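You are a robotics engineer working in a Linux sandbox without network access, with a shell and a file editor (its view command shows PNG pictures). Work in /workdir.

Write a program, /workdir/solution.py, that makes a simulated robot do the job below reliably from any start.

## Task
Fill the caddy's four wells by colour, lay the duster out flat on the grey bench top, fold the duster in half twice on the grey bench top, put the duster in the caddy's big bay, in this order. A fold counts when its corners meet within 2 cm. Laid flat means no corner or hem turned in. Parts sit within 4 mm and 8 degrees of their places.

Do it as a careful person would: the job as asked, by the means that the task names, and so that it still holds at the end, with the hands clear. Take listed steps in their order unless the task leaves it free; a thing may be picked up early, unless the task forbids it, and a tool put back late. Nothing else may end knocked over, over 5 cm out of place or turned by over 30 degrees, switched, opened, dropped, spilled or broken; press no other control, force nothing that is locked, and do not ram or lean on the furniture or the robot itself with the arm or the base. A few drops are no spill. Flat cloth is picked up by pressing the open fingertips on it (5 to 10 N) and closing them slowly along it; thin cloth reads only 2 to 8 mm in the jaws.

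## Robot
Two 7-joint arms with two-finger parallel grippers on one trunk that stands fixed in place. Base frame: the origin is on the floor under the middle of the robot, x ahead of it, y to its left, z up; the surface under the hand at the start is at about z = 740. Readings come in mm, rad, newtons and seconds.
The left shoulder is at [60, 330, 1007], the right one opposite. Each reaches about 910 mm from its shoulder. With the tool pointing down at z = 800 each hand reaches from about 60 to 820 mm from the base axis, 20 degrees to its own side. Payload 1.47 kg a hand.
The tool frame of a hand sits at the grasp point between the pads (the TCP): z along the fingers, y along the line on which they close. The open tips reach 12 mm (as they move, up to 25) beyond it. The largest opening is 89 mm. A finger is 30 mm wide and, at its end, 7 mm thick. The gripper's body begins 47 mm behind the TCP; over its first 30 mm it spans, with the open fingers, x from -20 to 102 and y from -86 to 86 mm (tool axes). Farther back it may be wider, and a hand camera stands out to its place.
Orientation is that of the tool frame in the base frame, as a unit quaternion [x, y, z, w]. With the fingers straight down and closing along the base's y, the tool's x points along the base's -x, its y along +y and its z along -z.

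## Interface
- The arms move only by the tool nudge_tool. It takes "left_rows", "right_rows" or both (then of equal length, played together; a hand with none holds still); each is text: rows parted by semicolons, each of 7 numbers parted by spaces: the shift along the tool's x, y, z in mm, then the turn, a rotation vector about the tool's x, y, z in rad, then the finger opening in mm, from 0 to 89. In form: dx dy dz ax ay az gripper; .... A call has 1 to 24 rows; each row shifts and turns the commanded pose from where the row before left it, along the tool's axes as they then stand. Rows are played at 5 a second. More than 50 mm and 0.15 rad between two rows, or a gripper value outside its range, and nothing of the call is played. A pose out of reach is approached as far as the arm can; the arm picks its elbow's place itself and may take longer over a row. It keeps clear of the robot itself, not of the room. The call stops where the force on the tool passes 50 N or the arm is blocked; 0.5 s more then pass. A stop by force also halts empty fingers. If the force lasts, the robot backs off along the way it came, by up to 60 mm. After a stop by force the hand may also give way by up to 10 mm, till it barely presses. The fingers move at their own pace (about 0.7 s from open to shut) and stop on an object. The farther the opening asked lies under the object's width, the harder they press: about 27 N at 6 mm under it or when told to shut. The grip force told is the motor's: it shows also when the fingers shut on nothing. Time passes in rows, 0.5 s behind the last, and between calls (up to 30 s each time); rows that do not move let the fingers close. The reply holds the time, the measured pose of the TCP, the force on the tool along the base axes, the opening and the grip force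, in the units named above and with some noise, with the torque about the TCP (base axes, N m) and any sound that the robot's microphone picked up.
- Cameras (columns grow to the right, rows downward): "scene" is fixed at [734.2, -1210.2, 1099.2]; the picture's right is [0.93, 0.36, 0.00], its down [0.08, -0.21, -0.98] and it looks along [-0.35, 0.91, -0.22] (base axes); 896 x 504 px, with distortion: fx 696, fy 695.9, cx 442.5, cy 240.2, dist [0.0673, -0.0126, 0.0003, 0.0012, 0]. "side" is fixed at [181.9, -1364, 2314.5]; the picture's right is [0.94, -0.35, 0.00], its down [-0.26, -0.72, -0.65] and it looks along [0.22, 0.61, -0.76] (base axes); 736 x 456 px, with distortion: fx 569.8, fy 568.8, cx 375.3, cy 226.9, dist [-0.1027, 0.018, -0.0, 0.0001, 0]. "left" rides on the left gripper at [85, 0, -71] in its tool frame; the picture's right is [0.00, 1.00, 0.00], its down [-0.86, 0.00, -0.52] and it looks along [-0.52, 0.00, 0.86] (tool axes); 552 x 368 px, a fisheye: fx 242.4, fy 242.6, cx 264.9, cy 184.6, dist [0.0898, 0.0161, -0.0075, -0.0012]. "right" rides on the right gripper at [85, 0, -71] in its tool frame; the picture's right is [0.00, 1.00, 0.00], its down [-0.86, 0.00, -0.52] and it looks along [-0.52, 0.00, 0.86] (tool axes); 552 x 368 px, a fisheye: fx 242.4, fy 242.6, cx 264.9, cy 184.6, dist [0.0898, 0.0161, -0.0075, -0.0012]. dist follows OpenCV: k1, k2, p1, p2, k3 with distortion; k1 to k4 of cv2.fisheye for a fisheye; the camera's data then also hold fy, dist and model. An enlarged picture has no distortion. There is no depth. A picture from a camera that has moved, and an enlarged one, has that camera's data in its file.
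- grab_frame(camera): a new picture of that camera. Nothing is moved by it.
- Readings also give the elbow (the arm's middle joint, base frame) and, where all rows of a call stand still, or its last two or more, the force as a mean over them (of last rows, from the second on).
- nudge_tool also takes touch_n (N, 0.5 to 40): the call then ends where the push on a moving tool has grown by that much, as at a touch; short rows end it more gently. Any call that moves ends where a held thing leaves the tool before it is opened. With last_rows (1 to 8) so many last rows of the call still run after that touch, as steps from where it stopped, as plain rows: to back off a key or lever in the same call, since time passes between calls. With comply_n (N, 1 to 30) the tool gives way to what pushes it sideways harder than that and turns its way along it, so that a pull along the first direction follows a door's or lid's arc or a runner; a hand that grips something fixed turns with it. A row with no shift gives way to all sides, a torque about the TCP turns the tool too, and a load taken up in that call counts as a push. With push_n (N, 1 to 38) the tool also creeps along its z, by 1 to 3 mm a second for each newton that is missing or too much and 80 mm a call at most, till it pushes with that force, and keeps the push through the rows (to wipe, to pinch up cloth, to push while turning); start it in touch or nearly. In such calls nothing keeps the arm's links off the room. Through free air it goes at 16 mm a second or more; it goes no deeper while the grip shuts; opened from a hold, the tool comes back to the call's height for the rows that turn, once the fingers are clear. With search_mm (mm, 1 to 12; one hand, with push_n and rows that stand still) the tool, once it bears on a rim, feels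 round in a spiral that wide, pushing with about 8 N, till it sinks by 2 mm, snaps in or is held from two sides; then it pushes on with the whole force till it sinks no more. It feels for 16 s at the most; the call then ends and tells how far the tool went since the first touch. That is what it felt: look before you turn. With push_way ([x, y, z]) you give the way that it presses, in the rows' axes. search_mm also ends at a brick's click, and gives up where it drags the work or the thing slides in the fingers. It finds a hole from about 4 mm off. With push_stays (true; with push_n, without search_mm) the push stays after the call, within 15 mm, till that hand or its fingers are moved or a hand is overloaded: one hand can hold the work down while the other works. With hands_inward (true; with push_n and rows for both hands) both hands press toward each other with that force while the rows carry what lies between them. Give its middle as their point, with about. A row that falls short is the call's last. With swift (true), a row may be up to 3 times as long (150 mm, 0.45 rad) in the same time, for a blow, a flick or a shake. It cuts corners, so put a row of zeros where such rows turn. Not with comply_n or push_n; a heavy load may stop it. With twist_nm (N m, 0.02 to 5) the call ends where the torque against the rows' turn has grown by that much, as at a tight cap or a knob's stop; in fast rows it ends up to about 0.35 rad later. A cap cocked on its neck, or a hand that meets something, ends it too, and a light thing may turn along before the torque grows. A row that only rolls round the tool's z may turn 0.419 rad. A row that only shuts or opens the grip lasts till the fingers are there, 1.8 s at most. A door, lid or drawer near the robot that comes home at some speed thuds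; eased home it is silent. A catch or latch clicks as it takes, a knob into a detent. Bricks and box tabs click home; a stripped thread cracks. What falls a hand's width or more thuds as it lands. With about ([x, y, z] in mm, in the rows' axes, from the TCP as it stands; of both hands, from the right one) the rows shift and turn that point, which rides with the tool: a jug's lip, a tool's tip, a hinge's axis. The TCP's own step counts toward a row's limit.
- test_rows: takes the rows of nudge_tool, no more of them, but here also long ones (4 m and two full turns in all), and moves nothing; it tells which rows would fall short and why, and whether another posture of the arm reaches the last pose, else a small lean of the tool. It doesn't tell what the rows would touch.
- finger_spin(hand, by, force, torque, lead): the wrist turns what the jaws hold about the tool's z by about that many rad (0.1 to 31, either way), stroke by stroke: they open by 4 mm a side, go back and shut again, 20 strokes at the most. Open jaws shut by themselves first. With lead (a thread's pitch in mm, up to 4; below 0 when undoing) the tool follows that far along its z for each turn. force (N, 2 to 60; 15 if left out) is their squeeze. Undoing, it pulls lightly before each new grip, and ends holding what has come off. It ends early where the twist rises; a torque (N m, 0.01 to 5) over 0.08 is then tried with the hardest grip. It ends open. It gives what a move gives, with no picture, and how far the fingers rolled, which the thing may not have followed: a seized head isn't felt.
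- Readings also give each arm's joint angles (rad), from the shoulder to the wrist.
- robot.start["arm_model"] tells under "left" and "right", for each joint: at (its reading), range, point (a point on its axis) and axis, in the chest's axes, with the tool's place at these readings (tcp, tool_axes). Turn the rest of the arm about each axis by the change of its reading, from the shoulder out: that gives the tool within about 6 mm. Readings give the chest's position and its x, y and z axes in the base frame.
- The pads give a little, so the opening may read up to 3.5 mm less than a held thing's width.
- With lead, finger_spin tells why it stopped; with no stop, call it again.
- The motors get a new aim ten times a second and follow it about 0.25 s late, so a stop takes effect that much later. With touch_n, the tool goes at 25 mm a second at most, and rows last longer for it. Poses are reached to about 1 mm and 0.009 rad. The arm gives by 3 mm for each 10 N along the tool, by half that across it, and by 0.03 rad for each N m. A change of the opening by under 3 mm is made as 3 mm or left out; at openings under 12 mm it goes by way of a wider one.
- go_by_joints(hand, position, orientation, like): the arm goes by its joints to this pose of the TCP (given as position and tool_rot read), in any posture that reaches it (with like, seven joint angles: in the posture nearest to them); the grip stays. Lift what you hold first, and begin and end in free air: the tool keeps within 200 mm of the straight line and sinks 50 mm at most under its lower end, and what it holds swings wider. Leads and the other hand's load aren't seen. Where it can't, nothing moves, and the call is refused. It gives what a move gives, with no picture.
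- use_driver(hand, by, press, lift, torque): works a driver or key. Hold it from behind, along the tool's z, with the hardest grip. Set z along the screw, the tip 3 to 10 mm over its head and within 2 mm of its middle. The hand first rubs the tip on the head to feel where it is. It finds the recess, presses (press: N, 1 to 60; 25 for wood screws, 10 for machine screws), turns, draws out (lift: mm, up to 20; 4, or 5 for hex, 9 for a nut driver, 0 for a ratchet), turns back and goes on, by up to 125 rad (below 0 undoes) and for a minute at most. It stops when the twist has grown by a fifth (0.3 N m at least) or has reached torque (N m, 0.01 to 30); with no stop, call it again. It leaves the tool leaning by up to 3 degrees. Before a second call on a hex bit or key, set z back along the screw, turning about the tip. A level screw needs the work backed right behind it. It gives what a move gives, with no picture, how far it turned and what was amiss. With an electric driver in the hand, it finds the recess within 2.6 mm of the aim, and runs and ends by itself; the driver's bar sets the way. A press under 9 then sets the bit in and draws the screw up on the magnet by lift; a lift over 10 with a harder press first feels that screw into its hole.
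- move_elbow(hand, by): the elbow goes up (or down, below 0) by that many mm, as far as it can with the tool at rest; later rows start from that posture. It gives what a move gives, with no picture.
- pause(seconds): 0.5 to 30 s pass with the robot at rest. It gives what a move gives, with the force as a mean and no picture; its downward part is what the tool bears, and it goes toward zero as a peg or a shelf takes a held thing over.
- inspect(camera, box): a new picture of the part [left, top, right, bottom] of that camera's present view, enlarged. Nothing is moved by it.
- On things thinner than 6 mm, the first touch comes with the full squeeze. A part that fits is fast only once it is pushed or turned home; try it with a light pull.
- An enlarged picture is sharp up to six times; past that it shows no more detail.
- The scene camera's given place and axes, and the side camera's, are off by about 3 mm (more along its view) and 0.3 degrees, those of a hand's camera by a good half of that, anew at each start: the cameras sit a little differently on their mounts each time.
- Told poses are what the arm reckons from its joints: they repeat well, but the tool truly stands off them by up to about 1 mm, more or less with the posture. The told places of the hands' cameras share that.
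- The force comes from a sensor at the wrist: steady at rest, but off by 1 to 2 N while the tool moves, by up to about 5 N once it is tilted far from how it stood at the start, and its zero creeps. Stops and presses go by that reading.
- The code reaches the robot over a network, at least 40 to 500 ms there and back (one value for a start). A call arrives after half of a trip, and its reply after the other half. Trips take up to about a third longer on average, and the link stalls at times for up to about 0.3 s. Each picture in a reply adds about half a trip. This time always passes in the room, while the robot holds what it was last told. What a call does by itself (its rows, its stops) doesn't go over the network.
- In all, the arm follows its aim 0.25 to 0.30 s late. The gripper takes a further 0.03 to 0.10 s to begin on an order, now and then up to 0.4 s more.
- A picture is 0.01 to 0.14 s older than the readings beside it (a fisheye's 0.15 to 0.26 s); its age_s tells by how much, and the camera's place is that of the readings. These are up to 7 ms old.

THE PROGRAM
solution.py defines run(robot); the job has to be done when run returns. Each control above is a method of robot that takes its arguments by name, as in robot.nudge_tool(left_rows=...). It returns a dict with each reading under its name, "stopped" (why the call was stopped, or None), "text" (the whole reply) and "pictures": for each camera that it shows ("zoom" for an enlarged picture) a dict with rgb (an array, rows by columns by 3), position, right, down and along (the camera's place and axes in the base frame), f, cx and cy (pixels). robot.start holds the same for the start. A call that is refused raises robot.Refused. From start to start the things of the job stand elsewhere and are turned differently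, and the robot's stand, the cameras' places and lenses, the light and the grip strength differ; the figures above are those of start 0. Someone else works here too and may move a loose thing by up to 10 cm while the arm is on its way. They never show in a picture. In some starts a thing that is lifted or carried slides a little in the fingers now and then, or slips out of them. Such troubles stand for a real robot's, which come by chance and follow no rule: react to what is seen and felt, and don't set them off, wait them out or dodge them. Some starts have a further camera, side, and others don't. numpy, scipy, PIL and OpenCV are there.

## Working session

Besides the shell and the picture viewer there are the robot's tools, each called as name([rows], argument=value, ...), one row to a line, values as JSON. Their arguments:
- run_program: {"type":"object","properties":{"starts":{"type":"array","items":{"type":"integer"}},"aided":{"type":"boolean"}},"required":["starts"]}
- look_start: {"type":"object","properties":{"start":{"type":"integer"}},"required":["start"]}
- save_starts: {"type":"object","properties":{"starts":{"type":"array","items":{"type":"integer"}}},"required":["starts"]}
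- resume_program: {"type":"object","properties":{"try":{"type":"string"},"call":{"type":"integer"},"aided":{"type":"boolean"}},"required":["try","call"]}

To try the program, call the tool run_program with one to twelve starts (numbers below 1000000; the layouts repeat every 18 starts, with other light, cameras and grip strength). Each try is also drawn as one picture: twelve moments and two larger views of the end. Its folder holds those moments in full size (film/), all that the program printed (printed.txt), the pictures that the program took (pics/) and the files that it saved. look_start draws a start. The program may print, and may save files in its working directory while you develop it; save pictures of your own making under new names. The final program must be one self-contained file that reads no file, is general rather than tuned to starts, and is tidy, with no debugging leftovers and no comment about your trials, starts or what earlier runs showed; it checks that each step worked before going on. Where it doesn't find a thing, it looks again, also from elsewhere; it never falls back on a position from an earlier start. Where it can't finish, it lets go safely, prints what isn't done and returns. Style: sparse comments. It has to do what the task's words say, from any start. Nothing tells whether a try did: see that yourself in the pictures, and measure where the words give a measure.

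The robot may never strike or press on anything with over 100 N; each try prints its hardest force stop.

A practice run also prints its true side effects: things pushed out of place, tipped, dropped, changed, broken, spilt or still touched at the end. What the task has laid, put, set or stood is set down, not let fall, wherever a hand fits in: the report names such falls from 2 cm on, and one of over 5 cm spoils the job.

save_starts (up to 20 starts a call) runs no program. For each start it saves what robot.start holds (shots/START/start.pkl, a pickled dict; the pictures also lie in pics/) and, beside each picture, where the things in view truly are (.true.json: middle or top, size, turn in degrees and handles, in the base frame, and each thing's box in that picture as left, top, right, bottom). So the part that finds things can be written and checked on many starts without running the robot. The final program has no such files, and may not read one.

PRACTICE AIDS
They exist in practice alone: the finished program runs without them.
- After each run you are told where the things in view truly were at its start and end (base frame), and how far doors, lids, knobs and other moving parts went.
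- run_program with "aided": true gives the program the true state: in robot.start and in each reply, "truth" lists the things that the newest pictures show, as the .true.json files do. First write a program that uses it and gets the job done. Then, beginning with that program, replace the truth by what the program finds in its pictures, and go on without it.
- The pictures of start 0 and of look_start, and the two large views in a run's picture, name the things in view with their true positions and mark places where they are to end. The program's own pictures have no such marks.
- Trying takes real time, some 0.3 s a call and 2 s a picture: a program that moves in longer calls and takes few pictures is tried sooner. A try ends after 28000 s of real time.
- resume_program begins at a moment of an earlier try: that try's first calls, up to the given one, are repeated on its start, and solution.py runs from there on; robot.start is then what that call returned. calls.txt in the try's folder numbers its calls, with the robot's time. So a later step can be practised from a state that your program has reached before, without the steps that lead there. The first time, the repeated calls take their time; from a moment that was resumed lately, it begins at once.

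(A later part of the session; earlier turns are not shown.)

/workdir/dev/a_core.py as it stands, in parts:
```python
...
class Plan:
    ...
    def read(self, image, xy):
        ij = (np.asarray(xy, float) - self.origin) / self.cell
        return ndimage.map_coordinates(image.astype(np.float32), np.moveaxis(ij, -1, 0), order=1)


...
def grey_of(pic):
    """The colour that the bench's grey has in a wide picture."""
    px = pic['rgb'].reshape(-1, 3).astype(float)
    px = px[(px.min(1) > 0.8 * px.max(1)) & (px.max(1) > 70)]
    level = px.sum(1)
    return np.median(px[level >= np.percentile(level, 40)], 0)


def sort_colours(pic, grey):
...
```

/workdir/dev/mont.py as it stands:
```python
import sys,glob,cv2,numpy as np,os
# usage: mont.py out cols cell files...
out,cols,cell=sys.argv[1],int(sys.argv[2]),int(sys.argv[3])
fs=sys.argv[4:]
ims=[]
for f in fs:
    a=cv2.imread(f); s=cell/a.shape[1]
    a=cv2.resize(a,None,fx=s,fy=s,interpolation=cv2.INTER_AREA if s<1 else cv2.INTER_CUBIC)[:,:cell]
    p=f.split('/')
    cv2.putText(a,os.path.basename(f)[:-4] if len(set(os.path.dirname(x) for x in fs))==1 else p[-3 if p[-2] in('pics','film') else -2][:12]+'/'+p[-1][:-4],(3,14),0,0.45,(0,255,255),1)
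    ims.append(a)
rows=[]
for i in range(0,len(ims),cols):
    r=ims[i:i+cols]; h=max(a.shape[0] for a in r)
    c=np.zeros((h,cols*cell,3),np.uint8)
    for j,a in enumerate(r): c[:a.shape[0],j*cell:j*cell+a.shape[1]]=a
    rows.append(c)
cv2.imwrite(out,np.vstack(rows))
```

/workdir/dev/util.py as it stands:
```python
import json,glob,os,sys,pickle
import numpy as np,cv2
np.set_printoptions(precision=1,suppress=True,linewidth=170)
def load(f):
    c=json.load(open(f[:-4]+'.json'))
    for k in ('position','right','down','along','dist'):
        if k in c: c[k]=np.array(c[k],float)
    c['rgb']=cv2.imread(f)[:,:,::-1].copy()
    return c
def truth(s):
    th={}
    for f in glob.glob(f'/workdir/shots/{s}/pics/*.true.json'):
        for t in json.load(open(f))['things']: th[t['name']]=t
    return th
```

```bash
cd /workdir; for s in 0 7; do cut -c1-260 runs/007_start$s/log.txt; done
```

```text
[1 3s 5w] True [-0.229, -0.663, -0.012, 2.402, 0.061, 1.152, -0.255]
[2 7s 10w] True [0.065, -0.557, 0.019, 2.438, -0.052, 0.723, 0.113]
[4 9s 14w] bay [ 489.2 -374.7] [ 1. -0.] {'red': array([ 619. , -441.7]), 'green': array([ 619.1, -391.6]), 'yellow': array([ 619.3, -350.5]), 'blue': array([ 619.4, -302.5])}
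[4 9s 14w] sight green [ 316.9 -121.7] 0.66
[4 9s 14w] sight blue [ 335.4 -458.4] 0.89
[4 9s 14w] sight yellow [ 368.1 -118.9] 0.84
[4 9s 14w] sight red [ 341.1 -540.2] 0.91
[4 9s 14w] grasp plan 63.23 28 24.97
[6 12s 19w] close look [ 345.  -538.5] 0.98
[6 12s 19w] fine [ 344.9 -538.8] 0.99 | TRUE [344.0, -540.0, 768.0] 0
[12 19s 31w] between fingers [0.2 0.3] 0.96
[13 22s 34w] gripped 44.80 26.30 [-0.1 -0.1  0.7]
[15 22s 42w]    ! nudge_tool stopped in row 15 (right hand): the held thing left the tool; the commanded pose is now the measured one
[15 26s 42w] carried 105 stopped in row 15 (right hand): the held thing left the tool; the commanded pose is now the measured one 36.60 [147.1, -315.9, 1291.1]
[18 29s 48w] sight green [ 318.9 -116.6] 0.69
[18 29s 48w] sight blue [ 612.6 -300.8] 0.31
[18 29s 48w] sight yellow [ 370.  -115.9] 0.72
[18 29s 48w] sight red [ 481.1 -295.3] 0.59
[18 29s 48w] grasp plan 4.74 20 14.32
[20 32s 52w] close look [ 482.4 -299. ] 0.62
[20 32s 52w] fine [ 482.4 -299.1] 0.62 | TRUE [494.0, -300.0, 766.0] 89
[26 40s 62w] between fingers [9.  1.5] 0.46
[29 43s 69w] sight green [ 317.1 -114.9] 0.70
[29 43s 69w] sight blue [ 612.9 -301.2] 0.31
[29 43s 69w] sight yellow [ 371.8 -118. ] 0.68
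[29 43s 69w] sight red [ 481.5 -296.4] 0.60
[29 43s 69w] grasp plan 4.59 20 14.32
[31 45s 73w] close look [ 482.1 -298.8] 0.62
[31 45s 73w] fine [ 482.3 -298.8] 0.62 | TRUE [494.0, -300.0, 766.0] 89
[37 53s 82w] between fingers [9. 0.] 0.46
[40 57s 88w] sight green [ 320.5 -117.4] 0.63
[40 57s 88w] sight blue [ 612.3 -300.6] 0.29
[40 57s 88w] sight yellow [ 369.6 -115.5] 0.70
[40 57s 88w] sight red [ 481.5 -296.1] 0.60
[40 57s 88w] grasp plan 4.63 20 14.32
[42 59s 91w] close look [ 482.1 -299.1] 0.62
[42 59s 91w] fine [ 482.4 -299.1] 0.62 | TRUE [494.0, -300.0, 766.0] 89
[45 64s 98w] between fingers [10.5  2. ] 0.46
[48 67s 104w] sight green [ 320.1 -117.9] 0.69
[48 67s 104w] sight blue [ 612.6 -300.9] 0.32
[48 67s 104w] sight yellow [ 371.3 -116.7] 0.71
[48 67s 104w] sight red [ 482.4 -296. ] 0.59
[48 67s 104w] grasp plan -0.77 8 23.64
[50 70s 108w] close look None 0.00
[52 73s 112w] sight green [ 318.  -115.3] 0.72
[52 73s 112w] sight blue [ 613.3 -300.8] 0.33
[52 73s 112w] sight yellow [ 369.4 -116.7] 0.70
[52 73s 112w] sight red [ 483.4 -296.7] 0.59
[52 73s 113w] grasp plan -0.21 8 24.12
[54 76s 117w] close look None 0.00
[56 79s 121w] sight green [ 318.4 -116.4] 0.70
[56 79s 121w] sight blue [ 612.3 -300.6] 0.30
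[56 79s 121w] sight yellow [ 370.9 -114.5] 0.70
[56 79s 121w] sight red [ 482.5 -296.9] 0.60
[56 79s 121w] grasp plan -0.39 8 24.66
[58 82s 126w] close look None 0.00
[60 84s 131w] sight green [ 318.6 -115.9] 0.72
[60 84s 131w] sight blue [ 612.7 -301.6] 0.29
[60 84s 131w] sight yellow [ 370.3 -116.9] 0.71
[60 84s 131w] sight red [ 481.5 -297.8] 0.60
[60 84s 131w] grasp plan -0.34 8 24.53
[62 87s 135w] close look None 0.00
[64 90s 140w] sight green [ 317.8 -115.7] 0.70
[64 90s 140w] sight blue [ 612.3 -301.5] 0.30
[64 90s 140w] sight yellow [ 371.  -115.2] 0.69
[64 90s 140w] sight red [ 482.6 -296.7] 0.62
[64 90s 140w] grasp plan 4.66 20 31.83
[66 92s 143w] close look [ 369.6 -120.2] 0.98
[66 92s 143w] fine [ 369.4 -120.3] 0.99 | TRUE [368.0, -121.0, 789.0] 0
[72 100s 153w] between fingers [-0.1  0.2] 0.92
[73 103s 155w] gripped 26.60 26.60 [ 0.1 -0.2  0.3]
[75 107s 163w] carried 105 None 26.60 [102.9, -339.0, 1301.2]
[76 107s 165w] well [ 618.3 -350.2] 1.00 [-1.   0.3] | TRUE [540.0, -351.0, 838.0] 1
[80 112s 173w] over the well [-0.4  0.3  0. ] [ 0.4 -0.1  0. ]
[81 116s 178w] lowered 3.80 [ 0.3 -0.2  0.4] stopped in row 12 (right hand): the forc
[84 119s 183w] seated? [-1.   0.5] 0.89 | TRUE [616.0, -351.0, 793.0] 0
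[84 119s 183w] grasp plan -104.96 24 41.97
[86 123s 189w] close look [ 337.5 -455.8] 0.79
[86 123s 189w] fine [ 337.7 -455.8] 0.79 | TRUE [337.0, -456.0, 800.0] 0
[92 132s 200w] between fingers [0. 0.] 0.82
[93 134s 202w] gripped 34.00 26.10 [-0.1 -0.1  0.3]
[95 139s 211w] carried 105 None 33.70 [109.0, -342.8, 1300.0]
[96 139s 213w] well [ 618.  -302.4] 1.00 [-1.4  0.1] | TRUE [542.0, -302.0, 848.0] 0
[98 143s 217w] over the well [-0.2  0.   0.4] [ 0.  -0.2 -0.5]
[99 146s 222w] lowered 4.20 [-0.3  0.   0.5] stopped in row 12 (right hand): the forc
[102 149s 228w] seated? [1.5 1. ] 0.60 | TRUE [618.0, -302.0, 804.0] 0
[1 3s 5w] True [-0.23, -0.667, -0.01, 2.405, 0.063, 1.147, -0.255]
[2 7s 9w] True [0.077, -0.56, 0.009, 2.44, -0.065, 0.724, 0.122]
[4 9s 15w] bay [ 686.3 -225.1] [ 1. -0.] {'red': array([ 816.2, -290.7]), 'green': array([ 816.3, -241.5]), 'yellow': array([ 816.3, -201.1]), 'blue': array([ 816.4, -153.9])}
[4 9s 15w] sight blue [627.4  28.2] 0.70
[4 9s 15w] sight yellow [ 571.3 -428.9] 0.76
[4 9s 15w] sight green [ 549.  -151.7] 0.67
[4 9s 15w] sight red [ 640.1 -372.2] 0.86
[4 9s 15w] grasp plan 5.84 20 19.45
[6 12s 20w] close look [ 643.7 -368.2] 0.95
[6 12s 20w] fine [ 643.7 -367.9] 0.95 | TRUE [645.0, -368.0, 768.0] 0
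[12 19s 32w] between fingers [3.  1.4] 0.88
[13 21s 35w] gripped 44.80 22.40 [ 0.4 -0.9 -0.5]
[15 23s 40w] carried 48 None 44.80 [270.0, -313.1, 1217.0]
[16 23s 41w] well [ 815.9 -291.8] 1.00 [-0.3 -1.1] | TRUE [738.0, -290.0, 816.0] 1
[20 28s 49w] over the well [0.5 0.5 0.3] [ 0.1 -0.8 -1.6]
[21 32s 53w] lowered 4.01 [ 0.8 -1.   1.9] None
[24 35s 59w] seated? [1.5 1. ] 0.89 | TRUE [816.0, -291.0, 772.0] 0
[24 35s 59w] grasp plan 20.03 24 28.18
[26 38s 64w] close look None 0.00
[28 39s 69w] sight blue [628.5  29.3] 0.37
[28 39s 69w] sight yellow [ 578.2 -429.1] 0.73
[28 39s 69w] sight green [ 803.9 -247.7] 0.08
[30 42s 73w] sight blue [631.6  24.7] 0.56
[30 42s 73w] sight yellow [ 579.2 -430.9] 0.73
[30 42s 73w] sight green [ 555.7 -157.8] 0.61
[30 42s 73w] grasp plan 19.15 24 26.57
[32 44s 78w] close look None 0.00
[34 46s 81w] sight blue [631.4  28.1] 0.39
[34 46s 81w] sight yellow [ 577.3 -429.9] 0.70
[34 46s 81w] sight green None 0.00
[36 48s 84w] sight blue [630.4  28.6] 0.58
[36 48s 84w] sight yellow [ 577.6 -429.6] 0.74
[36 48s 84w] sight green [ 553.3 -154.2] 0.59
[36 48s 84w] grasp plan 19.61 24 28.18
[38 51s 89w] close look None 0.00
[40 53s 92w] sight blue [631.3  28.4] 0.42
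[40 53s 92w] sight yellow [ 577.  -430.7] 0.73
[40 53s 92w] sight green [ 807.  -248.9] 0.09
[42 55s 95w] sight blue [631.   28.5] 0.56
[42 55s 95w] sight yellow [ 576.7 -430.4] 0.76
[42 55s 95w] sight green [ 555.8 -157.2] 0.59
[42 55s 96w] grasp plan 19.21 24 26.51
[44 58s 100w] close look None 0.00
[46 60s 103w] sight blue [630.   27.3] 0.42
[46 60s 103w] sight yellow [ 578.  -429.8] 0.74
[46 60s 103w] sight green [ 804.  -246.1] 0.09
[48 62s 107w] sight blue [631.9  28.9] 0.57
[48 62s 107w] sight yellow [ 577.3 -428.3] 0.74
[48 62s 107w] sight green [ 553.9 -155.3] 0.57
[48 62s 107w] grasp plan -10.76 24 76.87
[50 64s 111w] close look [ 575.3 -432.5] 0.94
[50 64s 111w] fine [ 575.5 -432.5] 0.94 | TRUE [576.0, -433.0, 789.0] 0
[56 71s 120w] between fingers [ 1.2 -0.5] 0.83
[57 73s 122w] gripped 26.60 22.20 [-0.1 -1.2 -1.1]
[59 76s 130w] carried 48 None 26.60 [255.0, -270.9, 1224.0]
[60 76s 132w] well [ 816.4 -200.8] 1.00 [0.  0.3] | TRUE [739.0, -201.0, 838.0] 1
[64 81s 139w] over the well [-0.2  0.5 -0. ] [ 0.2 -0.7 -1.4]
[65 84s 143w] lowered 3.90 [-0.3 -1.4  2. ] None
[68 87s 148w] seated? [2.5 1.5] 0.86 | TRUE [818.0, -200.0, 793.0] 0
[68 87s 148w] grasp plan 32.10 24 94.77
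[70 90s 152w] close look [627.9  29.6] 0.64
[70 90s 152w] fine [627.9  29.4] 0.65 | TRUE [628.0, 29.0, 800.0] 0
[76 98s 163w] between fingers [0.8 1. ] 0.70
[77 100s 165w] gripped 33.70 24.00 [ 0.4 -0.1 -0.8]
[79 103s 172w] carried 48 None 33.70 [257.9, -254.0, 1216.0]
[80 103s 173w] well [ 816.2 -151.8] 1.00 [-0.3  2.1] | TRUE [737.0, -154.0, 848.0] 1
[84 108s 181w] over the well [ 0.4 -0.3 -0.5] [ 0.1 -1.1 -1.8]
[85 111s 186w] lowered 4.20 [ 0.9 -1.2 -0.5] stopped in row 12 (right hand): the forc
[88 114s 191w] seated? [0. 1.] 0.54 | TRUE [815.0, -152.0, 804.0] 0
```

```bash
cd /workdir; grep -h -e '!' -e carried -e lowered -e searched -e '^\[[0-9 sw]*\] well' runs/007_start11/log.txt runs/007_start14/log.txt | cut -c1-200; cat runs/007_start14/log.txt | cut -c1-120 | sed -n 4,30p; cat > dev/pk.py <<'E'
import sys,json
# pk.py run n1 n2 ... -> picture files of those calls
r=sys.argv[1]; m={}
for l in open(r+'/pics.txt'):
    d=json.loads(l); m[d['n']]=d['file']
ns=[int(x) for x in sys.argv[2:]] or sorted(m)
print(' '.join(r+'/'+m[n] for n in ns if n in m))
E
python3 dev/mont.py v/a.png 5 360 $(python3 dev/pk.py runs/007_start0 4 6 12 14 18 20 26 50 66 72 74 76 84 86 92 94 96 102 104) runs/007_start7/$(python3 dev/pk.py runs/007_start7 70 | cut -d/ -f3-)
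```

```text
[15 28s 45w] carried 105 None 44.50 [229.0, -389.2, 1245.1]
[16 28s 47w] well [ 766.6 -441.3] 1.00 [ 0.1 -1.1] | TRUE [688.0, -439.0, 817.0] 0
[18 34s 56w] lowered 4.31 [-0.3 -0.4  3. ] None
[56 91s 143w] carried 48 None 26.50 [215.2, -353.0, 1260.1]
[57 91s 145w] well [ 766.7 -349.9] 1.00 [-0.3 -0.2] | TRUE [688.0, -350.0, 838.0] 1
[60 98s 156w] lowered 4.10 [-0.3  0.   0.3] stopped in row 12 (right hand): the forc
[74 121s 189w] carried 48 None 33.30 [223.2, -338.0, 1256.1]
[75 121s 190w] well [ 766.8 -302.2] 1.00 [-0.5 -0.3] | TRUE [690.0, -302.0, 848.0] 1
[79 129s 202w] lowered 4.20 [-0.2  0.   0.3] stopped in row 12 (right hand): the forc
[4 10s 15w] sight red [710.6 109.2] 0.87
[4 10s 15w] sight yellow [ 481.4 -301.2] 0.80
[4 10s 15w] sight green [488.6   5.7] 0.67
[4 10s 15w] sight blue [ 454.3 -373. ] 0.81
[4 10s 15w] grasp plan 34.01 24 108.41
[6 13s 21w] close look [712.9 115.9] 0.98
[6 13s 21w] fine [713.2 115.9] 0.98 | TRUE [714.0, 117.0, 768.0] 0
[12 21s 33w] between fingers [0. 0.] 0.00
[15 26s 40w] sight red [771.3 192.4] 0.81
[15 26s 40w] sight yellow [ 482.8 -300.2] 0.74
[15 26s 40w] sight green [493.2   8.8] 0.51
[15 26s 40w] sight blue [ 461.9 -355.1] 0.30
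```

View /workdir/v/a.png

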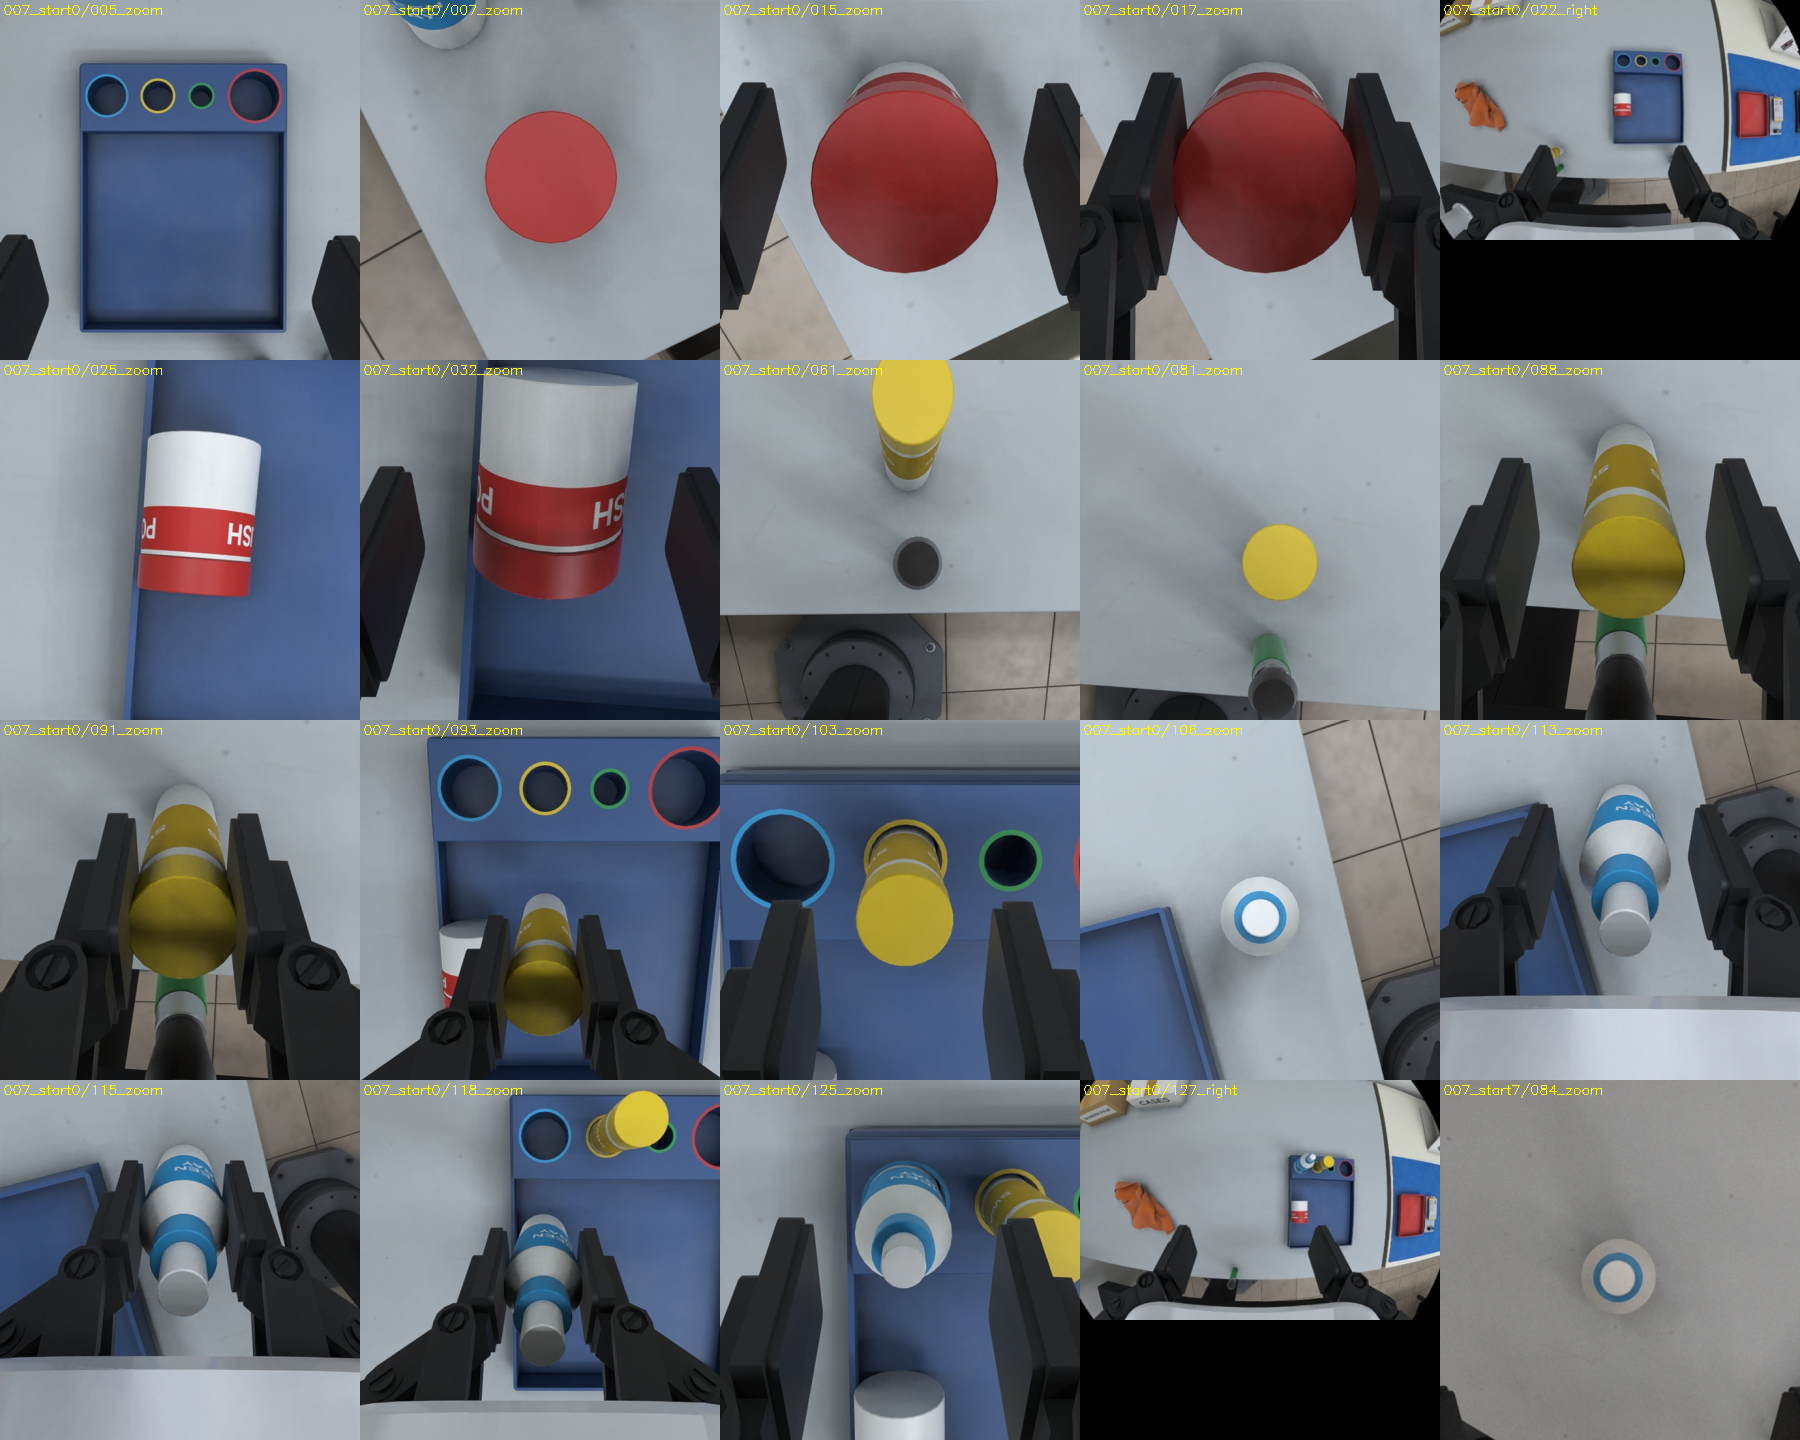

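```bash
cd /workdir/dev && cat > t5.py <<'E'
from util import *
exec(open('a_core.py').read()+open('b_see.py').read())
import subprocess
tiles=[]
for s,ns in ((0,(86,92,96,50,102)),(7,(70,76,80,12,26)),(11,(4,16,57,75))):
    d=pickle.load(open(f'../shots/{s}/start.pkl','rb'))
    g=grey_of(d['pictures']['right']); print(s,g)
    for f in subprocess.check_output(['python3','pk.py',f'../runs/007_start{s}',*map(str,ns)],text=True).split():
        p=sort_colours(load(f),g); h,sa,v=p['hsv']
        m=(h>180)&(h<245)&(sa>0.2)&(v>0.14)
        H=np.histogram2d(h[m],sa[m],bins=(np.arange(190,236,3),[.2,.35,.45,.55,.7,1]))[0]
        print(f[-12:],'hue hist',H.sum(1).astype(int).tolist(),' corner val %.2f'%np.median(v[:60,:60]))
        o=np.zeros_like(p['rgb'])+128
        for n,c in dict(pale=(230,230,230),dark=(0,0,0),red=(255,0,0),orange=(255,128,0),yellow=(255,255,0),green=(0,200,0),blue=(0,255,255),navy=(0,0,200)).items(): o[p['masks'][n]]=c
        tiles.append(np.vstack([cv2.resize(p['rgb'],(250,250)),cv2.resize(o,(250,250))]))
cv2.imwrite('../v/a.png',np.vstack([np.hstack(tiles[:7]),np.hstack(tiles[7:14])])[:,:,::-1])
print(np.arange(190,236,3))
E
python3 t5.py
```

```text
0 [170. 179. 185.]
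106_zoom.png hue hist [0, 0, 0, 0, 2146, 452, 0, 0, 30, 20864, 22970, 143, 0, 0, 0]  corner val 1.12
113_zoom.png hue hist [0, 0, 0, 427, 6703, 1760, 412, 175, 396, 21529, 4085, 94, 1, 0, 0]  corner val 1.04
118_zoom.png hue hist [19, 25, 20, 188, 6831, 1401, 683, 516, 910, 32555, 53762, 1915, 142, 55, 44]  corner val 0.87
061_zoom.png hue hist [0, 0, 0, 0, 0, 0, 0, 0, 0, 0, 0, 0, 0, 0, 0]  corner val 0.94
125_zoom.png hue hist [6, 4, 5, 458, 6596, 1365, 327, 260, 579, 24228, 55577, 675, 81, 2, 0]  corner val 0.95
7 [170. 168. 166.]
084_zoom.png hue hist [0, 0, 0, 1, 920, 1288, 69, 0, 0, 0, 0, 0, 0, 0, 0]  corner val 0.83
091_zoom.png hue hist [0, 2, 17, 404, 6409, 1336, 121, 6, 0, 1, 1, 0, 0, 0, 0]  corner val 0.79
096_zoom.png hue hist [22, 41, 53, 410, 5578, 1452, 622, 623, 1782, 21973, 53805, 9011, 1020, 305, 77]  corner val 0.86
015_zoom.png hue hist [0, 0, 0, 0, 0, 1, 8, 74, 382, 4358, 9226, 2332, 462, 139, 36]  corner val 0.50
032_zoom.png hue hist [0, 0, 0, 0, 0, 0, 1, 54, 497, 28021, 29385, 2175, 124, 10, 0]  corner val 0.88
11 [167. 163. 155.]
005_zoom.png hue hist [21, 23, 22, 25, 493, 388, 270, 263, 640, 30030, 86326, 7288, 909, 153, 59]  corner val 1.01
020_zoom.png hue hist [33, 47, 42, 46, 54, 45, 79, 115, 940, 40064, 68831, 12723, 2149, 382, 183]  corner val 0.73
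072_zoom.png hue hist [23, 38, 39, 35, 1220, 584, 422, 405, 1043, 32742, 100315, 14234, 2530, 367, 66]  corner val 1.02
094_zoom.png hue hist [14, 14, 28, 142, 6245, 1370, 594, 438, 743, 13478, 65720, 8561, 1262, 219, 61]  corner val 1.07
[190 193 196 199 202 205 208 211 214 217 220 223 226 229 232 235]
```

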